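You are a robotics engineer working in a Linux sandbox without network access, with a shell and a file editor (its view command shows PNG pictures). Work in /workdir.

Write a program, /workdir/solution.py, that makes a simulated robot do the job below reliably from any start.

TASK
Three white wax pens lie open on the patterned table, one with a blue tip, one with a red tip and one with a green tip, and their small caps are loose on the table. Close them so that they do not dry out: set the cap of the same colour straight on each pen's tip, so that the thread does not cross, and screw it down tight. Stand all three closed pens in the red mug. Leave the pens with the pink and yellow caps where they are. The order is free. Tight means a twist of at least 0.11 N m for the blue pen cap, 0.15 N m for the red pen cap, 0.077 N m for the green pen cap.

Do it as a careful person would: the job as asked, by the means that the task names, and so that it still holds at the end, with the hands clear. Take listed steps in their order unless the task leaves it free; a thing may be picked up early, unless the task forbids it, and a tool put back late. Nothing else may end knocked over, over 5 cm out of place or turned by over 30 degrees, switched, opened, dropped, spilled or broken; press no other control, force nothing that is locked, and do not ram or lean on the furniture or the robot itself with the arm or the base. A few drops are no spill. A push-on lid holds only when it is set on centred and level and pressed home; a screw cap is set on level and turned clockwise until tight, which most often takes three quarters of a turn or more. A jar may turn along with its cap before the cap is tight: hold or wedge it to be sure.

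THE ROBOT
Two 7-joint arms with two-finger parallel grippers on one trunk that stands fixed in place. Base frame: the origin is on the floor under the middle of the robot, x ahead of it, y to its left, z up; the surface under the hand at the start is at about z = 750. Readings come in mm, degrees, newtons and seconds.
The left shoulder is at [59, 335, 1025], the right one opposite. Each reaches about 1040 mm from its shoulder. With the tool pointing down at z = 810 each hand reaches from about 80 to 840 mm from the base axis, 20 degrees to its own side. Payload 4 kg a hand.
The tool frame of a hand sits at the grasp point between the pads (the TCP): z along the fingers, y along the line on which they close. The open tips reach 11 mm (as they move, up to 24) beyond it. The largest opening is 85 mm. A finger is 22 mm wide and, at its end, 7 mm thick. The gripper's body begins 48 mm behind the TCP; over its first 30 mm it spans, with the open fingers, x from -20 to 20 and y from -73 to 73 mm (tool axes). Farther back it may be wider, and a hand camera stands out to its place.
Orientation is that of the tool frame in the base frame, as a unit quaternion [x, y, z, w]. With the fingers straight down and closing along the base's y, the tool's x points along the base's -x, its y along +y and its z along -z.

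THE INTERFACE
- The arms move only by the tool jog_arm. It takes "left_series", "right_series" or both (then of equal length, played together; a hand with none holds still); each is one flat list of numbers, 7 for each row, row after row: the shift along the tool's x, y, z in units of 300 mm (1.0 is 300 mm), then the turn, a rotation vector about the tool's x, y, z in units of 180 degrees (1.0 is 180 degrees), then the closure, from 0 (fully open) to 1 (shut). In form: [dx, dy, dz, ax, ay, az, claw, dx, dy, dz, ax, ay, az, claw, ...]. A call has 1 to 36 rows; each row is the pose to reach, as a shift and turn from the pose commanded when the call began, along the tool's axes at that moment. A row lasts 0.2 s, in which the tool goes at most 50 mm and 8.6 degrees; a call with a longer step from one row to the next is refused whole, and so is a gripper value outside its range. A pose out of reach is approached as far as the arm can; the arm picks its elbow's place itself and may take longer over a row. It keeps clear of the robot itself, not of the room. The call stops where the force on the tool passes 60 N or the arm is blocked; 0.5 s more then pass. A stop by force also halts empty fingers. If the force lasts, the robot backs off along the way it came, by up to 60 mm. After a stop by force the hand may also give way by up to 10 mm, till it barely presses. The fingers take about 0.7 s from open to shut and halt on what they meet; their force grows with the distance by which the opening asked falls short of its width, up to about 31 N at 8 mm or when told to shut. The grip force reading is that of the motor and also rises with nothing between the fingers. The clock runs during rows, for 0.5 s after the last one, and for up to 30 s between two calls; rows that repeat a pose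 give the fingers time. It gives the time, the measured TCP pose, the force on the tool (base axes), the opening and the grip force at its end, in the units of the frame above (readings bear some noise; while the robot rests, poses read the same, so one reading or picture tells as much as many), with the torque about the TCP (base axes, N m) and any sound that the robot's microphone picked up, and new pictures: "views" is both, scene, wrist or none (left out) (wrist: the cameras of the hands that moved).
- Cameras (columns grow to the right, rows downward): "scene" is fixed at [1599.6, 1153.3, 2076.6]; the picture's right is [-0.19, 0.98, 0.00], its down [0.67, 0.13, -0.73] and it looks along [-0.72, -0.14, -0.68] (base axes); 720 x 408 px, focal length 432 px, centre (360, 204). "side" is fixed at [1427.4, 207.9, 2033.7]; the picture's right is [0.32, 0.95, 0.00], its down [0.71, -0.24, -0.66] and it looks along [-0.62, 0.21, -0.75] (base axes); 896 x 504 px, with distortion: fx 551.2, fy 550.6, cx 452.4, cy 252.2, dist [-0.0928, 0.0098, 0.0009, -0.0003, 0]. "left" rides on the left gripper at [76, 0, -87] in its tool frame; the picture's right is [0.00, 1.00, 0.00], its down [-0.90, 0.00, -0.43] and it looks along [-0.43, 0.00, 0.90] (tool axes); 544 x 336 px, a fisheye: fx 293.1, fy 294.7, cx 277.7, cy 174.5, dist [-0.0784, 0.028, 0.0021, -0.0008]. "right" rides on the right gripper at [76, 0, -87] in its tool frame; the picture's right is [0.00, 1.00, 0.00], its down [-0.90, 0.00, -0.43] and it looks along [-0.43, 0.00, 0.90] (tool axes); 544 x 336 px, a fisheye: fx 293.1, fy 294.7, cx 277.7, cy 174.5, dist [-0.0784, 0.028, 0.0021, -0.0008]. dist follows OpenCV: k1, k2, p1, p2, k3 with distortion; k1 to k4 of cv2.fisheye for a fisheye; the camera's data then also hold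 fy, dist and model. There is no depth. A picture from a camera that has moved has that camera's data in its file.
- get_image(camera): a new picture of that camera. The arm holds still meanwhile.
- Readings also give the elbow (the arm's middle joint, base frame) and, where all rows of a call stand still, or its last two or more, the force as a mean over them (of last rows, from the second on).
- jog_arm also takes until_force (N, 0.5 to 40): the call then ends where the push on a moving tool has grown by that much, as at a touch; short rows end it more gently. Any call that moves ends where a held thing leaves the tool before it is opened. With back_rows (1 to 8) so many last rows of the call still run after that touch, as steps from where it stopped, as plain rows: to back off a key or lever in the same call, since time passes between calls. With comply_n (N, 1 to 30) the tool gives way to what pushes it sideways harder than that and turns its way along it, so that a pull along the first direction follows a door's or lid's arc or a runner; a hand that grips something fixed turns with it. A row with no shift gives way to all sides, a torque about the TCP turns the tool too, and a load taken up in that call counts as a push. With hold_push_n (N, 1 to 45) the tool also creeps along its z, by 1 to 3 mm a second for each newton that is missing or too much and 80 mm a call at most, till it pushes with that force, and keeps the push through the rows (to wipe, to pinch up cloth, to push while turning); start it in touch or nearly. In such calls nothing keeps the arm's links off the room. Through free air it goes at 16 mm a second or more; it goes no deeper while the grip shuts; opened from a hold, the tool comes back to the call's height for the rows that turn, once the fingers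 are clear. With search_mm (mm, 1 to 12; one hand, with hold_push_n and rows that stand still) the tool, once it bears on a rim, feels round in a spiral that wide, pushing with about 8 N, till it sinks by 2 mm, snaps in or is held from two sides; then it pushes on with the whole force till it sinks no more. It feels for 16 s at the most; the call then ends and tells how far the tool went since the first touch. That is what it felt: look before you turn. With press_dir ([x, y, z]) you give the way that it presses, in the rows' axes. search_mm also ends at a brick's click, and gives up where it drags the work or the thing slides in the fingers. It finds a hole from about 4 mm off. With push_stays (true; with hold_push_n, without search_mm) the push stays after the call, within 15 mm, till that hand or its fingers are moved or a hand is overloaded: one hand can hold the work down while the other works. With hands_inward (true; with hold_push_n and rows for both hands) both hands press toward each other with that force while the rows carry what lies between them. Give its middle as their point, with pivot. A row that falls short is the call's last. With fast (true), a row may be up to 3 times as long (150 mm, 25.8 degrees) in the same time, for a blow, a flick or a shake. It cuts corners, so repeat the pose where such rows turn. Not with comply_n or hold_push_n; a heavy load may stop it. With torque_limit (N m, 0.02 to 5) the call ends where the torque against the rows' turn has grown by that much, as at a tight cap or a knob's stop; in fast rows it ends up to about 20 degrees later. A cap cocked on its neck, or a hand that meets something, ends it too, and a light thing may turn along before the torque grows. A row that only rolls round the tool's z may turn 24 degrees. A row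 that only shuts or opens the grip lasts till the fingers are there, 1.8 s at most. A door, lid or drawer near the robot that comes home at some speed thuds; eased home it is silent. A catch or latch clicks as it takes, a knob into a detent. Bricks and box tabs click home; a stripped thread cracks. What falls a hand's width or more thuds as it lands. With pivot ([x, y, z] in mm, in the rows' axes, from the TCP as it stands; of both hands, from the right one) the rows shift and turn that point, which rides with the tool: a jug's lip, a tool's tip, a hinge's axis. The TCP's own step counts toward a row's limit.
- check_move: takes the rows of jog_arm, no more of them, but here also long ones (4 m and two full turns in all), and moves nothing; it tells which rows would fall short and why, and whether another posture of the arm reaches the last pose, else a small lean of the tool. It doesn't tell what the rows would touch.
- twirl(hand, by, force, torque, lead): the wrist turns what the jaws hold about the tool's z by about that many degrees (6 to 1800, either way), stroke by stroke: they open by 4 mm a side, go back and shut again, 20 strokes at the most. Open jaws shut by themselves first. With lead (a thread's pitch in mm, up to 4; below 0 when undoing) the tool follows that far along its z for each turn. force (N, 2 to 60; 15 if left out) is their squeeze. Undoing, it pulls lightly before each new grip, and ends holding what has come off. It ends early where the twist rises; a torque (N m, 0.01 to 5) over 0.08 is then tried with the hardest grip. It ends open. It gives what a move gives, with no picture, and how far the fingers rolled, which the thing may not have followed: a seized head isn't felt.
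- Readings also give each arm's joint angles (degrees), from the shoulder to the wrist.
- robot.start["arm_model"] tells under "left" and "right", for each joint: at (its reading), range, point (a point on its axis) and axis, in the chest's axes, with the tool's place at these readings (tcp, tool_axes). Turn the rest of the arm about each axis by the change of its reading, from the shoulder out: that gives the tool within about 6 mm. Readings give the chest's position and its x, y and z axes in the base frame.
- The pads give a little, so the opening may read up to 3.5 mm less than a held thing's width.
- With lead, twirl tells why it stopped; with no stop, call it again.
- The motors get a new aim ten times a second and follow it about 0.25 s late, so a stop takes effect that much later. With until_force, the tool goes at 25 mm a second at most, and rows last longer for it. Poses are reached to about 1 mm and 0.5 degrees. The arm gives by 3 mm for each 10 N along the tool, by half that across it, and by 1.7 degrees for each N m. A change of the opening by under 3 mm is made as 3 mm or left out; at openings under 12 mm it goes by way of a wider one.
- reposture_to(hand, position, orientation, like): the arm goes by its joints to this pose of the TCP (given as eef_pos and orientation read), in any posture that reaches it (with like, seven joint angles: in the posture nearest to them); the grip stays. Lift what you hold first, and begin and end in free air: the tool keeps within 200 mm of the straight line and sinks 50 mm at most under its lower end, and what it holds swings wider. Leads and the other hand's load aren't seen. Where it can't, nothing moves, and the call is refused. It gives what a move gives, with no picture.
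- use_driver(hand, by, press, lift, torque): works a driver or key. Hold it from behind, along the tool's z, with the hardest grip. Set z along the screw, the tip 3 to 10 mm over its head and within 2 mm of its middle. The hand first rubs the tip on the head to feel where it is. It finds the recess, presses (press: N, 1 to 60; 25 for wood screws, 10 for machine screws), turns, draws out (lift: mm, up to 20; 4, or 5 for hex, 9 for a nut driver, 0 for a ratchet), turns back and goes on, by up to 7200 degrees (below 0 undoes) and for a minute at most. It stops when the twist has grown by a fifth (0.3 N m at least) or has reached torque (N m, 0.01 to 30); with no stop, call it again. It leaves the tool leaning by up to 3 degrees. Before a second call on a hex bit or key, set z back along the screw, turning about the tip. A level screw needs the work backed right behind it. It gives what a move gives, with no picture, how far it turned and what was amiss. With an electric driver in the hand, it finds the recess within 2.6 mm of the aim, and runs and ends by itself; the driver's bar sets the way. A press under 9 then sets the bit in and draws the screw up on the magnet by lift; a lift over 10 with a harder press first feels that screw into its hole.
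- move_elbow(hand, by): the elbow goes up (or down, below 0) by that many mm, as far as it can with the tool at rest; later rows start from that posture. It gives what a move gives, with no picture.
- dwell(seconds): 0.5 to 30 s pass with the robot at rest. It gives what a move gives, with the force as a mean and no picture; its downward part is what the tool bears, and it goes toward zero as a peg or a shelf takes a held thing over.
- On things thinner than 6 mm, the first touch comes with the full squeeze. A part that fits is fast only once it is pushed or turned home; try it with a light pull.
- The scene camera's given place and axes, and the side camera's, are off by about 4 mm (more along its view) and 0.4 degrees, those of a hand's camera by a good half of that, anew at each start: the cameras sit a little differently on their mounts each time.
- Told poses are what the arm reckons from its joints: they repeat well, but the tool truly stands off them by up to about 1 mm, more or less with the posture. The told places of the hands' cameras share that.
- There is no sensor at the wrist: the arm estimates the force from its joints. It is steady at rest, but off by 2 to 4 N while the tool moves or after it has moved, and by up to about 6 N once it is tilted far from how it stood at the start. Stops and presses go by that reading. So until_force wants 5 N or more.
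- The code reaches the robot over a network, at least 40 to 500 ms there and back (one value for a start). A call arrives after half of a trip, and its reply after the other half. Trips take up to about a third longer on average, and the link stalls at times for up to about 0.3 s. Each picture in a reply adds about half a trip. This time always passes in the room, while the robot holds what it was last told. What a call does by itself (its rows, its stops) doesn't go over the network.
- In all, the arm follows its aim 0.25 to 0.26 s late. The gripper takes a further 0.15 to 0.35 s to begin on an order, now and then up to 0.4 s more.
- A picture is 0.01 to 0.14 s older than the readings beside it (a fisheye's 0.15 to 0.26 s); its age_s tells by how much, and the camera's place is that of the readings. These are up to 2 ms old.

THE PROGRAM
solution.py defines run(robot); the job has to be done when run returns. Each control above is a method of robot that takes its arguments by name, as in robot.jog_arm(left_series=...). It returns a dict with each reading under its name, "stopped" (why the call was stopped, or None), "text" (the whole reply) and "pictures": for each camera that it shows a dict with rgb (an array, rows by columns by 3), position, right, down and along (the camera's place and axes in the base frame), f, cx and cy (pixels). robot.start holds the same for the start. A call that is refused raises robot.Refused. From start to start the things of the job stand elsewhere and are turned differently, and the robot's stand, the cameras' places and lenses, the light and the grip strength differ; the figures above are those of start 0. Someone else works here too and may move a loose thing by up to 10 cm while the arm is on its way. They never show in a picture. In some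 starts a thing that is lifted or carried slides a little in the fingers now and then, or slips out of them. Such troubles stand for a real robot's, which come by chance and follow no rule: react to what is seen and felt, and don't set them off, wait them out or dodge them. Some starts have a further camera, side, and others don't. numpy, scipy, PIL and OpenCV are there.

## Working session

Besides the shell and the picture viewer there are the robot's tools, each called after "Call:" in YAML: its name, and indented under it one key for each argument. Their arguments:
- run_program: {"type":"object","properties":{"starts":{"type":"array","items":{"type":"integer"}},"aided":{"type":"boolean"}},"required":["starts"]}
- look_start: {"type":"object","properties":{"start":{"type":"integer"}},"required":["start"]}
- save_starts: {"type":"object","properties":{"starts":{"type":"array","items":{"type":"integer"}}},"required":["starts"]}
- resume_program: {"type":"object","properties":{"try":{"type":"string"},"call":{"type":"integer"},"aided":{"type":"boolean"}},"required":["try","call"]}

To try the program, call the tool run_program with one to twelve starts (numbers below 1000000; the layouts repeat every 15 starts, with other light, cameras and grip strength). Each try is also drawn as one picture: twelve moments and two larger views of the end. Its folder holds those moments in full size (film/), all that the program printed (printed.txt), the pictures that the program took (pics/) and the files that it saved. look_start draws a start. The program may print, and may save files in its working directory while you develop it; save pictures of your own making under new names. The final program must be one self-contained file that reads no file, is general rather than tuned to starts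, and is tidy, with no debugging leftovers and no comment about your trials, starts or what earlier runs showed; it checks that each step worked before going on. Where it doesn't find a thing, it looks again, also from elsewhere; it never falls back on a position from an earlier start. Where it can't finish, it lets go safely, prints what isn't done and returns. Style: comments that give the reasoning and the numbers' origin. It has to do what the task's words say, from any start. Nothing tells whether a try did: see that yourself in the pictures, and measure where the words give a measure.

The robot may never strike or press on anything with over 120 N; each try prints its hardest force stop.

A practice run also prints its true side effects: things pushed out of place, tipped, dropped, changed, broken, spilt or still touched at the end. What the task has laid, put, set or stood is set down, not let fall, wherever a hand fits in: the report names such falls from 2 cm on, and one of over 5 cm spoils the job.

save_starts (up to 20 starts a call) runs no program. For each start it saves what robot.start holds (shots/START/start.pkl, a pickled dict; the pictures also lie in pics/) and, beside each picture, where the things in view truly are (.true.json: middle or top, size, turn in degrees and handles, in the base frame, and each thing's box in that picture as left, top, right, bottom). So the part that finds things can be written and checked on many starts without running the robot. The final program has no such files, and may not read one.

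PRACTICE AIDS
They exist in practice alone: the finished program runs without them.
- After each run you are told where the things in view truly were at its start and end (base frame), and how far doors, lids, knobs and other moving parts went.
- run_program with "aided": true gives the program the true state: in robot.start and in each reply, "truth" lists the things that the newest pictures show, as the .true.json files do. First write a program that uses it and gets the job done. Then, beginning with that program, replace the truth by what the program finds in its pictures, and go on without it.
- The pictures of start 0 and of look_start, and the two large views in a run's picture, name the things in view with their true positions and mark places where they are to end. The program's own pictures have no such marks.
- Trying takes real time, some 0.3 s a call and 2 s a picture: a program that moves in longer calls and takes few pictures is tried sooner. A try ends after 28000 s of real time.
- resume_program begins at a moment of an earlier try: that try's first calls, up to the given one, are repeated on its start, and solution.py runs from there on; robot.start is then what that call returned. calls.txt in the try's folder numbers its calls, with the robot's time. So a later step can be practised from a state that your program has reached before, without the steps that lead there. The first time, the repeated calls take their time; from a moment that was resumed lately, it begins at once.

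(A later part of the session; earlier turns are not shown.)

```bash
cd /workdir; cat > tab.py <<'E'
import json,glob,pickle,sys
for s in range(20):
    th={}
    for f in glob.glob(f'shots/{s}/pics/*.true.json'):
        for t in json.load(open(f))['things']:
            if 'centre' in t: th[t['name']]=t
            else: th[t['name']+'_top']=t
    d=pickle.load(open(f'shots/{s}/start.pkl','rb'))
    print('---',s,list(d['pictures']),d['left_eef_pos'],d['right_eef_pos'],d['chest position'],d['chest axes'][0], d['left_orientation'])
    for c,p in d['pictures'].items(): print('   cam',c,p['rgb'].shape,p['position'],p['f'],p.get('model'))
    for n in sorted(th):
        t=th[n]
        print('   ',n,t.get('centre',t.get('top')),t.get('size'),t.get('yaw'),t.get('tilt'))
E
python3 tab.py
```

```text
--- 0 ['scene', 'right', 'left', 'side'] [504.7, 202.1, 1013.3] [497.7, -218.2, 978.7] [0.0, -0.0, 1024.7] [1.0, -0.0002, 0.0] [0.0, 1.0, 0.0, 0.0]
   cam scene (408, 720, 3) [1599.6 1153.3 2076.6] 432.5 None
   cam right (336, 544, 3) [ 422.8 -219.1 1065.8] 293.1 fisheye
   cam left (336, 544, 3) [ 428.6  202.  1100.5] 293.1 fisheye
   cam side (504, 896, 3) [1427.4  207.9 2033.7] 551.2 radial
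    blue pen cap [615.0, -90.0, 764.0] [22.0, 22.0, 28.0] -90.0 0
    blue wax pen [749.0, 63.0, 761.0] [22.0, 22.0, 111.0] 110.0 90
    dial [620.0, -450.0, 798.0] None None None
    drying block [31.0, 2060.0, 823.0] [80.0, 80.0, 47.0] 151.0 0
    gold palette [831.0, 245.0, 756.0] [86.0, 84.0, 13.0] -90.0 0
    green pen cap [410.0, -70.0, 764.0] [22.0, 22.0, 28.0] -90.0 0
    green wax pen [435.0, 30.0, 761.0] [22.0, 22.0, 111.0] -90.0 90
    kitchen timer [620.0, -450.0, 767.0] [62.0, 62.0, 34.0] -90.0 0
    mug [383.0, -223.0, 797.0] [116.0, 78.0, 95.0] -106.0 0
    mug_top [388.0, -206.0, 757.0] [51.0, 51.0] -106.0 None
    pink wax pen [660.0, 500.0, 761.0] [22.0, 22.0, 111.0] 84.0 90
    plain candle [729.0, 158.0, 761.0] [22.0, 22.0, 219.0] 101.0 90
    red pen cap [410.0, 130.0, 764.0] [22.0, 22.0, 28.0] -90.0 0
    red wax pen [435.0, 230.0, 761.0] [22.0, 22.0, 111.0] -90.0 90
    sponge [620.0, -320.0, 766.0] None None None
    stained paper towel [728.0, 87.0, 750.0] None None None
--- 1 ['scene', 'right', 'left', 'side'] [475.4, 263.2, 1070.5] [448.7, -99.9, 1052.9] [0.0, 0.1, 1024.8] [1.0, -0.0002, 0.0] [0.0, 1.0, 0.0, 0.0]
   cam scene (408, 720, 3) [1431.4  672.4 2166.3] 435.7 None
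   cam right (336, 544, 3) [ 373.8  -99.3 1140. ] 293.1 fisheye
   cam left (336, 544, 3) [ 399.9  262.5 1157.6] 293.1 fisheye
   cam side (504, 896, 3) [1124.8 2078.  1944.8] 497.8 radial
    blue pen cap [615.0, -40.0, 764.0] [22.0, 22.0, 28.0] -90.0 0
    blue wax pen [749.0, 113.0, 761.0] [22.0, 22.0, 111.0] 110.0 90
    dial [620.0, -400.0, 798.0] None None None
    drying block [-174.0, 2096.0, 823.0] [80.0, 80.0, 47.0] -70.0 0
    green pen cap [410.0, -20.0, 764.0] [22.0, 22.0, 28.0] -90.0 0
    green wax pen [435.0, 80.0, 761.0] [22.0, 22.0, 111.0] -90.0 90
    kitchen timer [620.0, -400.0, 767.0] [62.0, 62.0, 34.0] -90.0 0
    mug [376.0, -139.0, 797.0] [116.0, 78.0, 95.0] 125.0 0
    mug_top [386.0, -154.0, 757.0] [51.0, 51.0] 125.0 None
    plain candle [729.0, 208.0, 761.0] [22.0, 22.0, 219.0] 101.0 90
    red pen cap [410.0, 180.0, 764.0] [22.0, 22.0, 28.0] -90.0 0
    red wax pen [435.0, 280.0, 761.0] [22.0, 22.0, 111.0] -90.0 90
    sponge [620.0, -270.0, 766.0] None None None
    stained paper towel [728.0, 137.0, 750.0] None None None
--- 2 ['scene', 'right', 'left', 'side'] [506.6, 195.9, 1026.3] [551.4, -298.3, 973.6] [-0.3, -0.1, 1024.7] [1.0, -0.0002, 0.0] [0.001, 1.0, 0.0, 0.0]
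   cam scene (408, 720, 3) [ 100.5 -431.2 2011.5] 356.9 None
   cam right (336, 544, 3) [ 474.9 -297.8 1060.5] 293.1 fisheye
   cam left (336, 544, 3) [ 431.5  196.2 1113.6] 293.1 fisheye
   cam side (504, 896, 3) [1624.5  666.  2011.6] 499.2 radial
    blue pen cap [615.0, -140.0, 764.0] [22.0, 22.0, 28.0] -90.0 0
    blue wax pen [749.0, 13.0, 761.0] [22.0, 22.0, 111.0] 110.0 90
    dial [620.0, -500.0, 798.0] None None None
    drying block [-115.0, 2008.0, 823.0] [80.0, 80.0, 47.0] -16.0 0
    green pen cap [410.0, -120.0, 764.0] [22.0, 22.0, 28.0] -90.0 0
    green wax pen [435.0, -20.0, 761.0] [22.0, 22.0, 111.0] -90.0 90
    kitchen timer [620.0, -500.0, 767.0] [62.0, 62.0, 34.0] -90.0 0
    mug [573.0, -229.0, 797.0] [116.0, 78.0, 95.0] -16.0 0
    mug_top [556.0, -224.0, 757.0] [51.0, 51.0] -16.0 None
    pink pen cap [705.0, 446.0, 761.0] [22.0, 22.0, 28.0] 84.0 90
    pink wax pen [660.0, 450.0, 761.0] [22.0, 22.0, 111.0] 84.0 90
    plain candle [729.0, 108.0, 761.0] [22.0, 22.0, 219.0] 101.0 90
    red pen cap [410.0, 80.0, 764.0] [22.0, 22.0, 28.0] -90.0 0
    red wax pen [435.0, 180.0, 761.0] [22.0, 22.0, 111.0] -90.0 90
    sponge [620.0, -370.0, 766.0] None None None
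    stained paper towel [728.0, 37.0, 750.0] None None None
--- 3 ['scene', 'right', 'left', 'side'] [490.0, 234.2, 981.3] [495.3, -223.3, 1015.4] [-0.1, 0.0, 1024.8] [1.0, -0.0002, 0.0] [0.0, 1.0, -0.001, 0.0]
   cam scene (408, 720, 3) [ 872.6 -432.7 2079. ] 298.7 None
   cam right (336, 544, 3) [ 419.2 -224.3 1102.6] 293.1 fisheye
   cam left (336, 544, 3) [ 414.2  234.6 1068.6] 293.1 fisheye
   cam side (504, 896, 3) [1504.9  322.2 2235.7] 544.6 radial
    blue pen cap [665.0, -90.0, 764.0] [22.0, 22.0, 28.0] -90.0 0
    blue wax pen [799.0, 63.0, 761.0] [22.0, 22.0, 111.0] 110.0 90
    dial [670.0, -450.0, 798.0] None None None
    drying block [67.0, 2051.0, 823.0] [80.0, 80.0, 47.0] 33.0 0
    green pen cap [460.0, -70.0, 764.0] [22.0, 22.0, 28.0] -90.0 0
    green wax pen [485.0, 30.0, 761.0] [22.0, 22.0, 111.0] -90.0 90
    kitchen timer [670.0, -450.0, 767.0] [62.0, 62.0, 34.0] -90.0 0
    mug [505.0, -382.0, 797.0] [116.0, 78.0, 95.0] 155.0 0
    mug_top [521.0, -390.0, 757.0] [51.0, 51.0] 155.0 None
    pink pen cap [755.0, 496.0, 761.0] [22.0, 22.0, 28.0] 84.0 90
    pink wax pen [710.0, 500.0, 761.0] [22.0, 22.0, 111.0] 84.0 90
    plain candle [779.0, 158.0, 761.0] [22.0, 22.0, 219.0] 101.0 90
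    red pen cap [460.0, 130.0, 764.0] [22.0, 22.0, 28.0] -90.0 0
    red wax pen [485.0, 230.0, 761.0] [22.0, 22.0, 111.0] -90.0 90
    sponge [670.0, -320.0, 766.0] None None None
    stained paper towel [778.0, 87.0, 750.0] None None None
--- 4 ['scene', 'right', 'left', 'side'] [524.5, 142.1, 1029.8] [493.2, -228.7, 976.3] [-0.1, -0.0, 1024.8] [1.0, -0.0002, 0.0] [0.0, 1.0, 0.0, 0.0]
   cam scene (408, 720, 3) [ 294.4 -172.6 2162.4] 268.0 None
   cam right (336, 544, 3) [ 417.  -229.5 1063.5] 293.1 fisheye
   cam left (336, 544, 3) [ 448.8  142.6 1116.8] 293.1 fisheye
   cam side (504, 896, 3) [1364.7  396.4 2162.4] 515.3 radial
    blue pen cap [615.0, -140.0, 764.0] [22.0, 22.0, 28.0] -90.0 0
    blue wax pen [749.0, 13.0, 761.0] [22.0, 22.0, 111.0] 110.0 90
    dial [620.0, -500.0, 798.0] None None None
    drying block [63.0, 2007.0, 823.0] [80.0, 80.0, 47.0] -13.0 0
    gold palette [831.0, 195.0, 756.0] [86.0, 84.0, 13.0] -90.0 0
    green pen cap [410.0, -120.0, 764.0] [22.0, 22.0, 28.0] -90.0 0
    green wax pen [435.0, -20.0, 761.0] [22.0, 22.0, 111.0] -90.0 90
    kitchen timer [620.0, -500.0, 767.0] [62.0, 62.0, 34.0] -90.0 0
    mug [513.0, -182.0, 797.0] [116.0, 78.0, 95.0] 12.0 0
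    mug_top [496.0, -186.0, 757.0] [51.0, 51.0] 12.0 None
    paper tissue [802.0, 306.0, 750.0] None None None
    plain candle [729.0, 108.0, 761.0] [22.0, 22.0, 219.0] 101.0 90
    red pen cap [410.0, 80.0, 764.0] [22.0, 22.0, 28.0] -90.0 0
    red wax pen [435.0, 180.0, 761.0] [22.0, 22.0, 111.0] -90.0 90
    sponge [620.0, -370.0, 766.0] None None None
    stained paper towel [728.0, 37.0, 750.0] None None None
--- 5 ['scene', 'right', 'left', 'side'] [524.7, 141.5, 1009.3] [527.1, -321.8, 972.4] [-0.2, -0.1, 1024.9] [1.0, -0.0002, 0.0] [0.001, 1.0, 0.0, 0.001]
   cam scene (408, 720, 3) [ 721.7 2018.2 2113.8] 381.4 None
   cam right (336, 544, 3) [ 451.8 -322.3 1059.9] 293.1 fisheye
   cam left (336, 544, 3) [ 448.5  141.3 1096.7] 293.1 fisheye
   cam side (504, 896, 3) [ 448.7 -359.9 2113.7] 374.1 radial
    blue pen cap [615.0, -140.0, 764.0] [22.0, 22.0, 28.0] -90.0 0
    blue wax pen [749.0, 13.0, 761.0] [22.0, 22.0, 111.0] 110.0 90
    dial [620.0, -500.0, 798.0] None None None
    drying block [-51.0, 1990.0, 823.0] [80.0, 80.0, 47.0] -82.0 0
    gold palette [831.0, 195.0, 756.0] [86.0, 84.0, 13.0] -90.0 0
    green pen cap [410.0, -120.0, 764.0] [22.0, 22.0, 28.0] -90.0 0
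    green wax pen [435.0, -20.0, 761.0] [22.0, 22.0, 111.0] -90.0 90
    kitchen timer [620.0, -500.0, 767.0] [62.0, 62.0, 34.0] -90.0 0
    mug [716.0, -234.0, 797.0] [116.0, 78.0, 95.0] 75.0 0
    mug_top [711.0, -251.0, 757.0] [51.0, 51.0] 75.0 None
    paper tissue [802.0, 306.0, 750.0] None None None
    plain candle [729.0, 108.0, 761.0] [22.0, 22.0, 219.0] 101.0 90
    red pen cap [410.0, 80.0, 764.0] [22.0, 22.0, 28.0] -90.0 0
    red wax pen [435.0, 180.0, 761.0] [22.0, 22.0, 111.0] -90.0 90
    sponge [620.0, -370.0, 766.0] None None None
    stained paper towel [728.0, 37.0, 750.0] None None None
--- 6 ['scene', 'right', 'left', 'side'] [544.7, 311.2, 990.3] [510.9, -184.4, 1019.5] [0.1, -0.2, 1024.6] [1.0, -0.0002, 0.0] [-0.001, 1.0, 0.0, 0.001]
   cam scene (408, 720, 3) [1392.4  597.7 2228.5] 431.3 None
   cam right (336, 544, 3) [ 435.6 -183.3 1106.3] 293.1 fisheye
   cam left (336, 544, 3) [ 469.2  310.5 1077.7] 293.1 fisheye
   cam side (504, 896, 3) [ 933.5 -203.6 2039. ] 408.5 radial
    blue pen cap [665.0, -90.0, 764.0] [22.0, 22.0, 28.0] -90.0 0
    blue wax pen [799.0, 63.0, 761.0] [22.0, 22.0, 111.0] 110.0 90
    cotton bud [821.0, 430.0, 752.0] [5.0, 4.0, 72.0] 82.0 90
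    dial [670.0, -450.0, 798.0] None None None
    drying block [-58.0, 2046.0, 823.0] [80.0, 80.0, 47.0] -36.0 0
    green pen cap [460.0, -70.0, 764.0] [22.0, 22.0, 28.0] -90.0 0
    green wax pen [485.0, 30.0, 761.0] [22.0, 22.0, 111.0] -90.0 90
    mug [577.0, -189.0, 797.0] [116.0, 78.0, 95.0] -162.0 0
    mug_top [594.0, -183.0, 757.0] [51.0, 51.0] -162.0 None
    pink pen cap [755.0, 496.0, 761.0] [22.0, 22.0, 28.0] 84.0 90
    pink wax pen [710.0, 500.0, 761.0] [22.0, 22.0, 111.0] 84.0 90
    plain candle [779.0, 158.0, 761.0] [22.0, 22.0, 219.0] 101.0 90
    red pen cap [460.0, 130.0, 764.0] [22.0, 22.0, 28.0] -90.0 0
    red wax pen [485.0, 230.0, 761.0] [22.0, 22.0, 111.0] -90.0 90
    sponge [670.0, -320.0, 766.0] None None None
    yellow wax pen [745.0, 558.0, 761.0] [22.0, 22.0, 111.0] 97.0 90
--- 7 ['scene', 'right', 'left', 'side'] [512.4, 180.7, 969.2] [522.9, -343.3, 968.8] [-0.0, 0.0, 1024.7] [1.0, -0.0002, 0.0] [0.0, 1.0, 0.0, 0.0]
   cam scene (408, 720, 3) [1229.8  197.8 2331.4] 432.4 None
   cam right (336, 544, 3) [ 448.2 -342.8 1055.8] 293.1 fisheye
   cam left (336, 544, 3) [ 436.7  180.3 1056.6] 293.1 fisheye
   cam side (504, 896, 3) [1570.9  -73.7 1887.3] 583.9 radial
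    blue pen cap [665.0, -140.0, 764.0] [22.0, 22.0, 28.0] -90.0 0
    blue wax pen [799.0, 13.0, 761.0] [22.0, 22.0, 111.0] 110.0 90
    dial [670.0, -500.0, 798.0] None None None
    drying block [102.0, 1991.0, 823.0] [80.0, 80.0, 47.0] -77.0 0
    green pen cap [460.0, -120.0, 764.0] [22.0, 22.0, 28.0] -90.0 0
    green wax pen [485.0, -20.0, 761.0] [22.0, 22.0, 111.0] -90.0 90
    kitchen timer [670.0, -500.0, 767.0] [62.0, 62.0, 34.0] -90.0 0
    mug [484.0, -382.0, 797.0] [116.0, 78.0, 95.0] -65.0 0
    mug_top [476.0, -366.0, 757.0] [51.0, 51.0] -65.0 None
    pink pen cap [755.0, 446.0, 761.0] [22.0, 22.0, 28.0] 84.0 90
    pink wax pen [710.0, 450.0, 761.0] [22.0, 22.0, 111.0] 84.0 90
    plain candle [779.0, 108.0, 761.0] [22.0, 22.0, 219.0] 101.0 90
    red pen cap [460.0, 80.0, 764.0] [22.0, 22.0, 28.0] -90.0 0
    red wax pen [485.0, 180.0, 761.0] [22.0, 22.0, 111.0] -90.0 90
    sponge [670.0, -370.0, 766.0] None None None
    stained paper towel [778.0, 37.0, 750.0] None None None
--- 8 ['scene', 'right', 'left', 'side'] [519.7, 156.8, 972.2] [470.5, -272.4, 1045.0] [-0.0, 0.0, 1024.8] [1.0, -0.0002, 0.0] [0.001, 1.0, 0.0, -0.001]
   cam scene (408, 720, 3) [1459.4  650.1 2299.6] 435.5 None
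   cam right (336, 544, 3) [ 395.5 -272.4 1131.9] 293.1 fisheye
   cam left (336, 544, 3) [ 444.1  156.7 1059.3] 293.1 fisheye
   cam side (504, 896, 3) [1287.9 1455.5 2299.7] 504.3 radial
    blue pen cap [665.0, -140.0, 764.0] [22.0, 22.0, 28.0] -90.0 0
    blue wax pen [799.0, 13.0, 761.0] [22.0, 22.0, 111.0] 110.0 90
    dial [670.0, -500.0, 798.0] None None None
    drying block [12.0, 2020.0, 823.0] [80.0, 80.0, 47.0] -110.0 0
    gold palette [881.0, 195.0, 756.0] [86.0, 84.0, 13.0] -90.0 0
    green pen cap [460.0, -120.0, 764.0] [22.0, 22.0, 28.0] -90.0 0
    green wax pen [485.0, -20.0, 761.0] [22.0, 22.0, 111.0] -90.0 90
    kitchen timer [670.0, -500.0, 767.0] [62.0, 62.0, 34.0] -90.0 0
    mug [539.0, -330.0, 797.0] [116.0, 78.0, 95.0] 71.0 0
    mug_top [533.0, -347.0, 757.0] [51.0, 51.0] 71.0 None
    pink wax pen [710.0, 450.0, 761.0] [22.0, 22.0, 111.0] 84.0 90
    plain candle [779.0, 108.0, 761.0] [22.0, 22.0, 219.0] 101.0 90
    red pen cap [460.0, 80.0, 764.0] [22.0, 22.0, 28.0] -90.0 0
    red wax pen [485.0, 180.0, 761.0] [22.0, 22.0, 111.0] -90.0 90
    sponge [670.0, -370.0, 766.0] None None None
    stained paper towel [778.0, 37.0, 750.0] None None None
--- 9 ['scene', 'right', 'left', 'side'] [520.2, 157.1, 1011.3] [473.2, -266.8, 1076.8] [-0.1, -0.0, 1024.9] [1.0, -0.0002, 0.0] [0.0, 1.0, 0.0, 0.0]
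   cam scene (408, 720, 3) [1628.5  768.8 2125. ] 430.7 None
   cam right (336, 544, 3) [ 398.1 -267.3 1164. ] 293.1 fisheye
   cam left (336, 544, 3) [ 444.1  157.5 1098.5] 293.1 fisheye
   cam side (504, 896, 3) [1692.   181.8 1831.9] 554.6 radial
    blue pen cap [615.0, -90.0, 764.0] [22.0, 22.0, 28.0] -90.0 0
    blue wax pen [749.0, 63.0, 761.0] [22.0, 22.0, 111.0] 110.0 90
    dial [620.0, -450.0, 798.0] None None None
    drying block [-63.0, 2047.0, 823.0] [80.0, 80.0, 47.0] 38.0 0
    gold palette [831.0, 245.0, 756.0] [86.0, 84.0, 13.0] -90.0 0
    green pen cap [410.0, -70.0, 764.0] [22.0, 22.0, 28.0] -90.0 0
    green wax pen [435.0, 30.0, 761.0] [22.0, 22.0, 111.0] -90.0 90
    kitchen timer [620.0, -450.0, 767.0] [62.0, 62.0, 34.0] -90.0 0
    mug [401.0, -329.0, 797.0] [116.0, 78.0, 95.0] 72.0 0
    mug_top [396.0, -346.0, 757.0] [51.0, 51.0] 72.0 None
    napkin scrap [825.0, 102.0, 750.0] None None None
    plain candle [729.0, 158.0, 761.0] [22.0, 22.0, 219.0] 101.0 90
    red pen cap [410.0, 130.0, 764.0] [22.0, 22.0, 28.0] -90.0 0
    red wax pen [435.0, 230.0, 761.0] [22.0, 22.0, 111.0] -90.0 90
    sponge [620.0, -320.0, 766.0] None None None
    stained paper towel [728.0, 87.0, 750.0] None None None
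--- 10 ['scene', 'right', 'left', 'side'] [548.4, 303.4, 989.9] [508.5, -192.3, 1018.7] [-0.0, 0.1, 1024.8] [1.0, 0.0, 0.0] [0.0, 1.0, 0.0, 0.0]
   cam scene (408, 720, 3) [-433.1 2075.8 1892.8] 261.5 None
   cam right (336, 544, 3) [ 433.2 -192.8 1106. ] 293.1 fisheye
   cam left (336, 544, 3) [ 472.5  303.7 1077.1] 293.1 fisheye
   cam side (504, 896, 3) [1523.1  237.5 1892.9] 534.3 radial
    blue pen cap [615.0, -90.0, 764.0] [22.0, 22.0, 28.0] -90.0 0
    blue wax pen [749.0, 64.0, 761.0] [22.0, 22.0, 111.0] 110.0 90
    cotton bud [771.0, 430.0, 752.0] [5.0, 4.0, 72.0] 82.0 90
    dial [620.0, -450.0, 798.0] None None None
    drying block [-9.0, 2060.0, 823.0] [80.0, 80.0, 47.0] -49.0 0
    green pen cap [410.0, -70.0, 764.0] [22.0, 22.0, 28.0] -90.0 0
    green wax pen [435.0, 30.0, 761.0] [22.0, 22.0, 111.0] -90.0 90
    mug [375.0, -181.0, 797.0] [116.0, 78.0, 95.0] -96.0 0
    mug_top [377.0, -163.0, 757.0] [51.0, 51.0] -96.0 None
    paper tissue [802.0, 356.0, 750.0] None None None
    pink pen cap [704.0, 496.0, 761.0] [22.0, 22.0, 28.0] 84.0 90
    pink wax pen [660.0, 501.0, 761.0] [22.0, 22.0, 111.0] 84.0 90
    plain candle [729.0, 159.0, 761.0] [22.0, 22.0, 219.0] 101.0 90
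    red pen cap [410.0, 130.0, 764.0] [22.0, 22.0, 28.0] -90.0 0
    red wax pen [435.0, 230.0, 761.0] [22.0, 22.0, 111.0] -90.0 90
    sponge [620.0, -320.0, 766.0] None None None
--- 11 ['scene', 'right', 'left', 'side'] [493.8, 228.0, 992.5] [518.5, -162.1, 1005.1] [-0.1, -0.1, 1024.8] [1.0, -0.0002, 0.0] [0.001, 1.0, 0.0, 0.002]
   cam scene (408, 720, 3) [1644.1  375.2 1890.4] 473.8 None
   cam right (336, 544, 3) [ 442.  -162.7 1092.2] 293.1 fisheye
   cam left (336, 544, 3) [ 417.6  228.7 1079.5] 293.1 fisheye
   cam side (504, 896, 3) [ 792.2 2239.4 1921. ] 531.6 radial
    blue pen cap [565.0, -90.0, 764.0] [22.0, 22.0, 28.0] -90.0 0
    blue wax pen [699.0, 63.0, 761.0] [22.0, 22.0, 111.0] 110.0 90
    dial [570.0, -450.0, 798.0] None None None
    drying block [-141.0, 2073.0, 823.0] [80.0, 80.0, 47.0] -87.0 0
    gold palette [781.0, 245.0, 756.0] [86.0, 84.0, 13.0] -90.0 0
    green pen cap [360.0, -70.0, 764.0] [22.0, 22.0, 28.0] -90.0 0
    green wax pen [385.0, 30.0, 761.0] [22.0, 22.0, 111.0] -90.0 90
    mug [351.0, -299.0, 797.0] [116.0, 78.0, 95.0] -35.0 0
    mug_top [336.0, -289.0, 757.0] [51.0, 51.0] -35.0 None
    paper tissue [752.0, 356.0, 750.0] None None None
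    pink wax pen [610.0, 500.0, 761.0] [22.0, 22.0, 111.0] 84.0 90
    plain candle [679.0, 158.0, 761.0] [22.0, 22.0, 219.0] 101.0 90
    red pen cap [360.0, 130.0, 764.0] [22.0, 22.0, 28.0] -90.0 0
    red wax pen [385.0, 230.0, 761.0] [22.0, 22.0, 111.0] -90.0 90
    sponge [570.0, -320.0, 766.0] None None None
    stained paper towel [678.0, 87.0, 750.0] None None None
--- 12 ['scene', 'right', 'left', 'side'] [431.2, 160.9, 1069.8] [430.9, -159.5, 1063.2] [0.0, -0.0, 1024.8] [1.0, 0.0, 0.0] [0.0, 1.0, 0.0, -0.001]
   cam scene (408, 720, 3) [1042.9 2042.8 1990.6] 431.4 None
   cam right (336, 544, 3) [ 355.  -159.3 1150.5] 293.1 fisheye
   cam left (336, 544, 3) [ 355.8  160.5 1156.9] 293.1 fisheye
   cam side (504, 896, 3) [1144.7 1495.8 2298.1] 505.3 radial
    blue pen cap [565.0, -90.0, 764.0] [22.0, 22.0, 28.0] -90.0 0
    blue wax pen [699.0, 64.0, 761.0] [22.0, 22.0, 111.0] 110.0 90
    dial [570.0, -450.0, 798.0] None None None
    drying block [-87.0, 2068.0, 823.0] [80.0, 80.0, 47.0] -104.0 0
    green pen cap [360.0, -70.0, 764.0] [22.0, 22.0, 28.0] -90.0 0
    green wax pen [385.0, 30.0, 761.0] [22.0, 22.0, 111.0] -90.0 90
    kitchen timer [570.0, -450.0, 767.0] [62.0, 62.0, 34.0] -90.0 0
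    mug [375.0, -233.0, 797.0] [116.0, 78.0, 95.0] -125.0 0
    mug_top [385.0, -218.0, 757.0] [51.0, 51.0] -125.0 None
    plain candle [679.0, 159.0, 761.0] [22.0, 22.0, 219.0] 101.0 90
    red pen cap [360.0, 130.0, 764.0] [22.0, 22.0, 28.0] -90.0 0
    red wax pen [385.0, 230.0, 761.0] [22.0, 22.0, 111.0] -90.0 90
    sponge [570.0, -320.0, 766.0] None None None
    stained paper towel [678.0, 87.0, 750.0] None None None
--- 13 ['scene', 'right', 'left', 'side'] [508.4, 192.6, 1008.7] [485.5, -244.8, 1002.9] [-0.0, -0.1, 1024.8] [1.0, 0.0, 0.0] [0.0, 1.0, 0.0, 0.0]
   cam scene (408, 720, 3) [1697.8  353.9 1856.9] 466.9 None
   cam right (336, 544, 3) [ 408.9 -244.9 1089.8] 293.1 fisheye
   cam left (336, 544, 3) [ 432.9  192.8 1096.2] 293.1 fisheye
   cam side (504, 896, 3) [1674.9 1455.6 1857. ] 505.3 radial
    blue pen cap [665.0, -140.0, 764.0] [22.0, 22.0, 28.0] -90.0 0
    blue wax pen [799.0, 14.0, 761.0] [22.0, 22.0, 111.0] 110.0 90
    dial [670.0, -500.0, 798.0] None None None
    drying block [-86.0, 2006.0, 823.0] [80.0, 80.0, 47.0] 6.0 0
    green pen cap [460.0, -120.0, 764.0] [22.0, 22.0, 28.0] -90.0 0
    green wax pen [485.0, -20.0, 761.0] [22.0, 22.0, 111.0] -90.0 90
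    kitchen timer [670.0, -500.0, 767.0] [62.0, 62.0, 34.0] -90.0 0
    mug [454.0, -247.0, 797.0] [116.0, 78.0, 95.0] 139.0 0
    mug_top [468.0, -259.0, 757.0] [51.0, 51.0] 139.0 None
    pink pen cap [754.0, 446.0, 761.0] [22.0, 22.0, 28.0] 84.0 90
    pink wax pen [710.0, 451.0, 761.0] [22.0, 22.0, 111.0] 84.0 90
    plain candle [779.0, 109.0, 761.0] [22.0, 22.0, 219.0] 101.0 90
    red pen cap [460.0, 80.0, 764.0] [22.0, 22.0, 28.0] -90.0 0
    red wax pen [485.0, 180.0, 761.0] [22.0, 22.0, 111.0] -90.0 90
    sponge [670.0, -370.0, 766.0] None None None
    stained paper towel [778.0, 37.0, 750.0] None None None
--- 14 ['scene', 'right', 'left', 'side'] [512.7, 180.2, 997.8] [518.5, -162.3, 977.3] [0.1, -0.0, 1024.8] [1.0, -0.0002, 0.0] [0.0, 1.0, 0.0, 0.0]
   cam scene (408, 720, 3) [ 364.2 -122.7 2235.3] 273.2 None
   cam right (336, 544, 3) [ 442.  -162.1 1064.4] 293.1 fisheye
   cam left (336, 544, 3) [ 435.8  180.3 1084.2] 293.1 fisheye
   cam side (504, 896, 3) [ 922.8 1791.5 2235.4] 504.9 radial
    blue pen cap [565.0, -90.0, 764.0] [22.0, 22.0, 28.0] -90.0 0
    blue wax pen [699.0, 63.0, 761.0] [22.0, 22.0, 111.0] 110.0 90
    crumpled tissue [773.0, 10.0, 757.0] None None None
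    dial [570.0, -450.0, 798.0] None None None
    drying block [-191.0, 2048.0, 823.0] [80.0, 80.0, 47.0] 33.0 0
    gold palette [781.0, 245.0, 756.0] [86.0, 84.0, 13.0] -90.0 0
    green pen cap [360.0, -70.0, 764.0] [22.0, 22.0, 28.0] -90.0 0
    green wax pen [385.0, 30.0, 761.0] [22.0, 22.0, 111.0] -90.0 90
    kitchen timer [570.0, -450.0, 767.0] [62.0, 62.0, 34.0] -90.0 0
    mug [686.0, -177.0, 797.0] [116.0, 78.0, 95.0] -25.0 0
    mug_top [670.0, -169.0, 757.0] [51.0, 51.0] -25.0 None
    plain candle [679.0, 158.0, 761.0] [22.0, 22.0, 219.0] 101.0 90
    red pen cap [360.0, 130.0, 764.0] [22.0, 22.0, 28.0] -90.0 0
    red wax pen [385.0, 230.0, 761.0] [22.0, 22.0, 111.0] -90.0 90
    sponge [570.0, -320.0, 766.0] None None None
    stained paper towel [678.0, 87.0, 750.0] None None None
--- 15 ['scene', 'right', 'left', 'side'] [512.1, 181.5, 1030.6] [491.4, -231.7, 1007.4] [-0.1, 0.1, 1024.7] [1.0, -0.0002, 0.0] [0.0, 1.0, 0.0, 0.0]
   cam scene (408, 720, 3) [1312.8  119.8 2073.2] 437.3 None
   cam right (336, 544, 3) [ 416.4 -232.  1094.3] 293.1 fisheye
   cam left (336, 544, 3) [ 435.8  181.3 1118.2] 293.1 fisheye
   cam side (504, 896, 3) [1720.5 1023.  1954.2] 505.8 radial
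    blue pen cap [615.0, -90.0, 764.0] [22.0, 22.0, 28.0] -90.0 0
    blue wax pen [749.0, 63.0, 761.0] [22.0, 22.0, 111.0] 110.0 90
    dial [620.0, -450.0, 798.0] None None None
    drying block [31.0, 2060.0, 823.0] [80.0, 80.0, 47.0] 151.0 0
    gold palette [831.0, 245.0, 756.0] [86.0, 84.0, 13.0] -90.0 0
    green pen cap [410.0, -70.0, 764.0] [22.0, 22.0, 28.0] -90.0 0
    green wax pen [435.0, 30.0, 761.0] [22.0, 22.0, 111.0] -90.0 90
    kitchen timer [620.0, -450.0, 767.0] [62.0, 62.0, 34.0] -90.0 0
    mug [383.0, -223.0, 797.0] [116.0, 78.0, 95.0] -106.0 0
    mug_top [388.0, -206.0, 757.0] [51.0, 51.0] -106.0 None
    paper tissue [802.0, 356.0, 750.0] None None None
    plain candle [729.0, 158.0, 761.0] [22.0, 22.0, 219.0] 101.0 90
    red pen cap [410.0, 130.0, 764.0] [22.0, 22.0, 28.0] -90.0 0
    red wax pen [435.0, 230.0, 761.0] [22.0, 22.0, 111.0] -90.0 90
    sponge [620.0, -320.0, 766.0] None None None
    stained paper towel [728.0, 87.0, 750.0] None None None
--- 16 ['scene', 'right', 'left', 'side'] [516.5, 355.8, 985.6] [507.8, -194.5, 969.1] [-0.1, 0.1, 1024.7] [1.0, -0.0002, 0.0] [-0.001, 1.0, 0.0, 0.001]
   cam scene (408, 720, 3) [ 302.1 -267.2 2113.3] 297.5 None
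   cam right (336, 544, 3) [ 431.8 -193.8 1056.1] 293.1 fisheye
   cam left (336, 544, 3) [ 441.2  355.9 1072.7] 293.1 fisheye
   cam side (504, 896, 3) [1583.5  460.4 1928.4] 528.1 radial
    blue pen cap [615.0, -40.0, 764.0] [22.0, 22.0, 28.0] -90.0 0
    blue wax pen [749.0, 113.0, 761.0] [22.0, 22.0, 111.0] 110.0 90
    cotton bud [771.0, 480.0, 752.0] [5.0, 4.0, 72.0] 82.0 90
    dial [620.0, -400.0, 798.0] None None None
    drying block [-174.0, 2096.0, 823.0] [80.0, 80.0, 47.0] -70.0 0
    green pen cap [410.0, -20.0, 764.0] [22.0, 22.0, 28.0] -90.0 0
    green wax pen [435.0, 80.0, 761.0] [22.0, 22.0, 111.0] -90.0 90
    kitchen timer [620.0, -400.0, 767.0] [62.0, 62.0, 34.0] -90.0 0
    mug [376.0, -139.0, 797.0] [116.0, 78.0, 95.0] 125.0 0
    mug_top [386.0, -154.0, 757.0] [51.0, 51.0] 125.0 None
    pink pen cap [705.0, 546.0, 761.0] [22.0, 22.0, 28.0] 84.0 90
    pink wax pen [660.0, 550.0, 761.0] [22.0, 22.0, 111.0] 84.0 90
    plain candle [729.0, 208.0, 761.0] [22.0, 22.0, 219.0] 101.0 90
    red pen cap [410.0, 180.0, 764.0] [22.0, 22.0, 28.0] -90.0 0
    red wax pen [435.0, 280.0, 761.0] [22.0, 22.0, 111.0] -90.0 90
    sponge [620.0, -270.0, 766.0] None None None
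--- 17 ['scene', 'right', 'left', 'side'] [520.4, 158.7, 981.5] [507.1, -195.2, 1000.5] [0.1, -0.0, 1024.8] [1.0, 0.0, 0.0] [0.001, 1.0, 0.0, 0.002]
   cam scene (408, 720, 3) [1582.1  340.5 1902.8] 469.0 None
   cam right (336, 544, 3) [ 430.7 -195.4 1087.6] 293.1 fisheye
   cam left (336, 544, 3) [ 444.6  158.9 1068.4] 293.1 fisheye
   cam side (504, 896, 3) [1704.6 1439.7 1735.6] 504.3 radial
    blue pen cap [615.0, -140.0, 764.0] [22.0, 22.0, 28.0] -90.0 0
    blue wax pen [749.0, 14.0, 761.0] [22.0, 22.0, 111.0] 110.0 90
    dial [620.0, -500.0, 798.0] None None None
    drying block [-115.0, 2008.0, 823.0] [80.0, 80.0, 47.0] -16.0 0
    gold palette [831.0, 196.0, 756.0] [86.0, 84.0, 13.0] -90.0 0
    green pen cap [410.0, -120.0, 764.0] [22.0, 22.0, 28.0] -90.0 0
    green wax pen [435.0, -20.0, 761.0] [22.0, 22.0, 111.0] -90.0 90
    mug [573.0, -229.0, 797.0] [116.0, 78.0, 95.0] -16.0 0
    mug_top [556.0, -224.0, 757.0] [51.0, 51.0] -16.0 None
    paper tissue [802.0, 306.0, 750.0] None None None
    pink wax pen [660.0, 451.0, 761.0] [22.0, 22.0, 111.0] 84.0 90
    plain candle [729.0, 109.0, 761.0] [22.0, 22.0, 219.0] 101.0 90
    red pen cap [410.0, 80.0, 764.0] [22.0, 22.0, 28.0] -90.0 0
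    red wax pen [435.0, 180.0, 761.0] [22.0, 22.0, 111.0] -90.0 90
    sponge [620.0, -370.0, 766.0] None None None
    stained paper towel [728.0, 37.0, 750.0] None None None
--- 18 ['scene', 'right', 'left', 'side'] [491.4, 232.3, 1047.2] [482.6, -248.8, 991.3] [-0.1, 0.2, 1024.7] [1.0, 0.0, 0.0] [0.001, 1.0, -0.001, 0.0]
   cam scene (408, 720, 3) [-629.7 1702.8 2063.6] 341.5 None
   cam right (336, 544, 3) [ 406.6 -248.5 1078.6] 293.1 fisheye
   cam left (336, 544, 3) [ 416.1  232.5 1134.2] 293.1 fisheye
   cam side (504, 896, 3) [1388.7   55.5 2192.9] 532.3 radial
    blue pen cap [665.0, -90.0, 764.0] [22.0, 22.0, 28.0] -90.0 0
    blue wax pen [799.0, 64.0, 761.0] [22.0, 22.0, 111.0] 110.0 90
    dial [670.0, -450.0, 798.0] None None None
    drying block [67.0, 2051.0, 823.0] [80.0, 80.0, 47.0] 34.0 0
    green pen cap [460.0, -70.0, 764.0] [22.0, 22.0, 28.0] -90.0 0
    green wax pen [485.0, 30.0, 761.0] [22.0, 22.0, 111.0] -90.0 90
    kitchen timer [670.0, -450.0, 767.0] [62.0, 62.0, 34.0] -90.0 0
    mug [505.0, -382.0, 797.0] [116.0, 78.0, 95.0] 155.0 0
    mug_top [521.0, -390.0, 757.0] [51.0, 51.0] 155.0 None
    pink wax pen [710.0, 501.0, 761.0] [22.0, 22.0, 111.0] 84.0 90
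    plain candle [779.0, 159.0, 761.0] [22.0, 22.0, 219.0] 101.0 90
    red pen cap [460.0, 130.0, 764.0] [22.0, 22.0, 28.0] -90.0 0
    red wax pen [485.0, 230.0, 761.0] [22.0, 22.0, 111.0] -90.0 90
    sponge [670.0, -320.0, 766.0] None None None
    stained paper towel [778.0, 87.0, 750.0] None None None
--- 19 ['scene', 'right', 'left', 'side'] [511.3, 183.6, 979.2] [476.4, -260.7, 1009.4] [0.1, -0.1, 1024.8] [1.0, 0.0, 0.0] [0.0, 1.0, 0.0, 0.0]
   cam scene (408, 720, 3) [-184.  -410.1 1776.2] 450.8 None
   cam right (336, 544, 3) [ 400.7 -261.3 1096.5] 293.1 fisheye
   cam left (336, 544, 3) [ 435.4  183.8 1066.2] 293.1 fisheye
   cam side (504, 896, 3) [ 921.1 -466.  1733.3] 452.1 radial
    blue pen cap [615.0, -140.0, 764.0] [22.0, 22.0, 28.0] -90.0 0
    blue wax pen [749.0, 14.0, 761.0] [22.0, 22.0, 111.0] 110.0 90
    dial [620.0, -500.0, 798.0] None None None
    drying block [63.0, 2007.0, 823.0] [80.0, 80.0, 47.0] -13.0 0
    green pen cap [410.0, -120.0, 764.0] [22.0, 22.0, 28.0] -90.0 0
    green wax pen [435.0, -20.0, 761.0] [22.0, 22.0, 111.0] -90.0 90
    kitchen timer [620.0, -500.0, 767.0] [62.0, 62.0, 34.0] -90.0 0
    mug [514.0, -182.0, 797.0] [116.0, 78.0, 95.0] 12.0 0
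    mug_top [496.0, -186.0, 757.0] [51.0, 51.0] 12.0 None
    paper tissue [802.0, 306.0, 750.0] None None None
    pink wax pen [660.0, 451.0, 761.0] [22.0, 22.0, 111.0] 84.0 90
    plain candle [729.0, 109.0, 761.0] [22.0, 22.0, 219.0] 101.0 90
    red pen cap [410.0, 80.0, 764.0] [22.0, 22.0, 28.0] -90.0 0
    red wax pen [435.0, 180.0, 761.0] [22.0, 22.0, 111.0] -90.0 90
    sponge [620.0, -370.0, 766.0] None None None
    stained paper towel [728.0, 37.0, 750.0] None None None
```

```bash
cd /workdir; mkdir -p v; cat > mont.py <<'E'
import pickle,cv2,numpy as np,sys
def get(s,c):
    d=pickle.load(open(f'shots/{s}/start.pkl','rb'))
    return d['pictures'][c]['rgb'][:,:,::-1]
im=get(0,'left'); cv2.imwrite('v/a.png',cv2.resize(im,None,fx=3,fy=3,interpolation=cv2.INTER_CUBIC))
im=get(0,'side'); cv2.imwrite('v/b.png',cv2.resize(im[230:,50:650],None,fx=3,fy=3,interpolation=cv2.INTER_CUBIC))
rows=[np.hstack([get(s,'left') for s in r]) for r in [(1,2,3),(4,5,6),(7,8,9),(11,12,14)]]
cv2.imwrite('v/c.png',np.vstack(rows))
E
python3 mont.py
```

```text
(no output)
```

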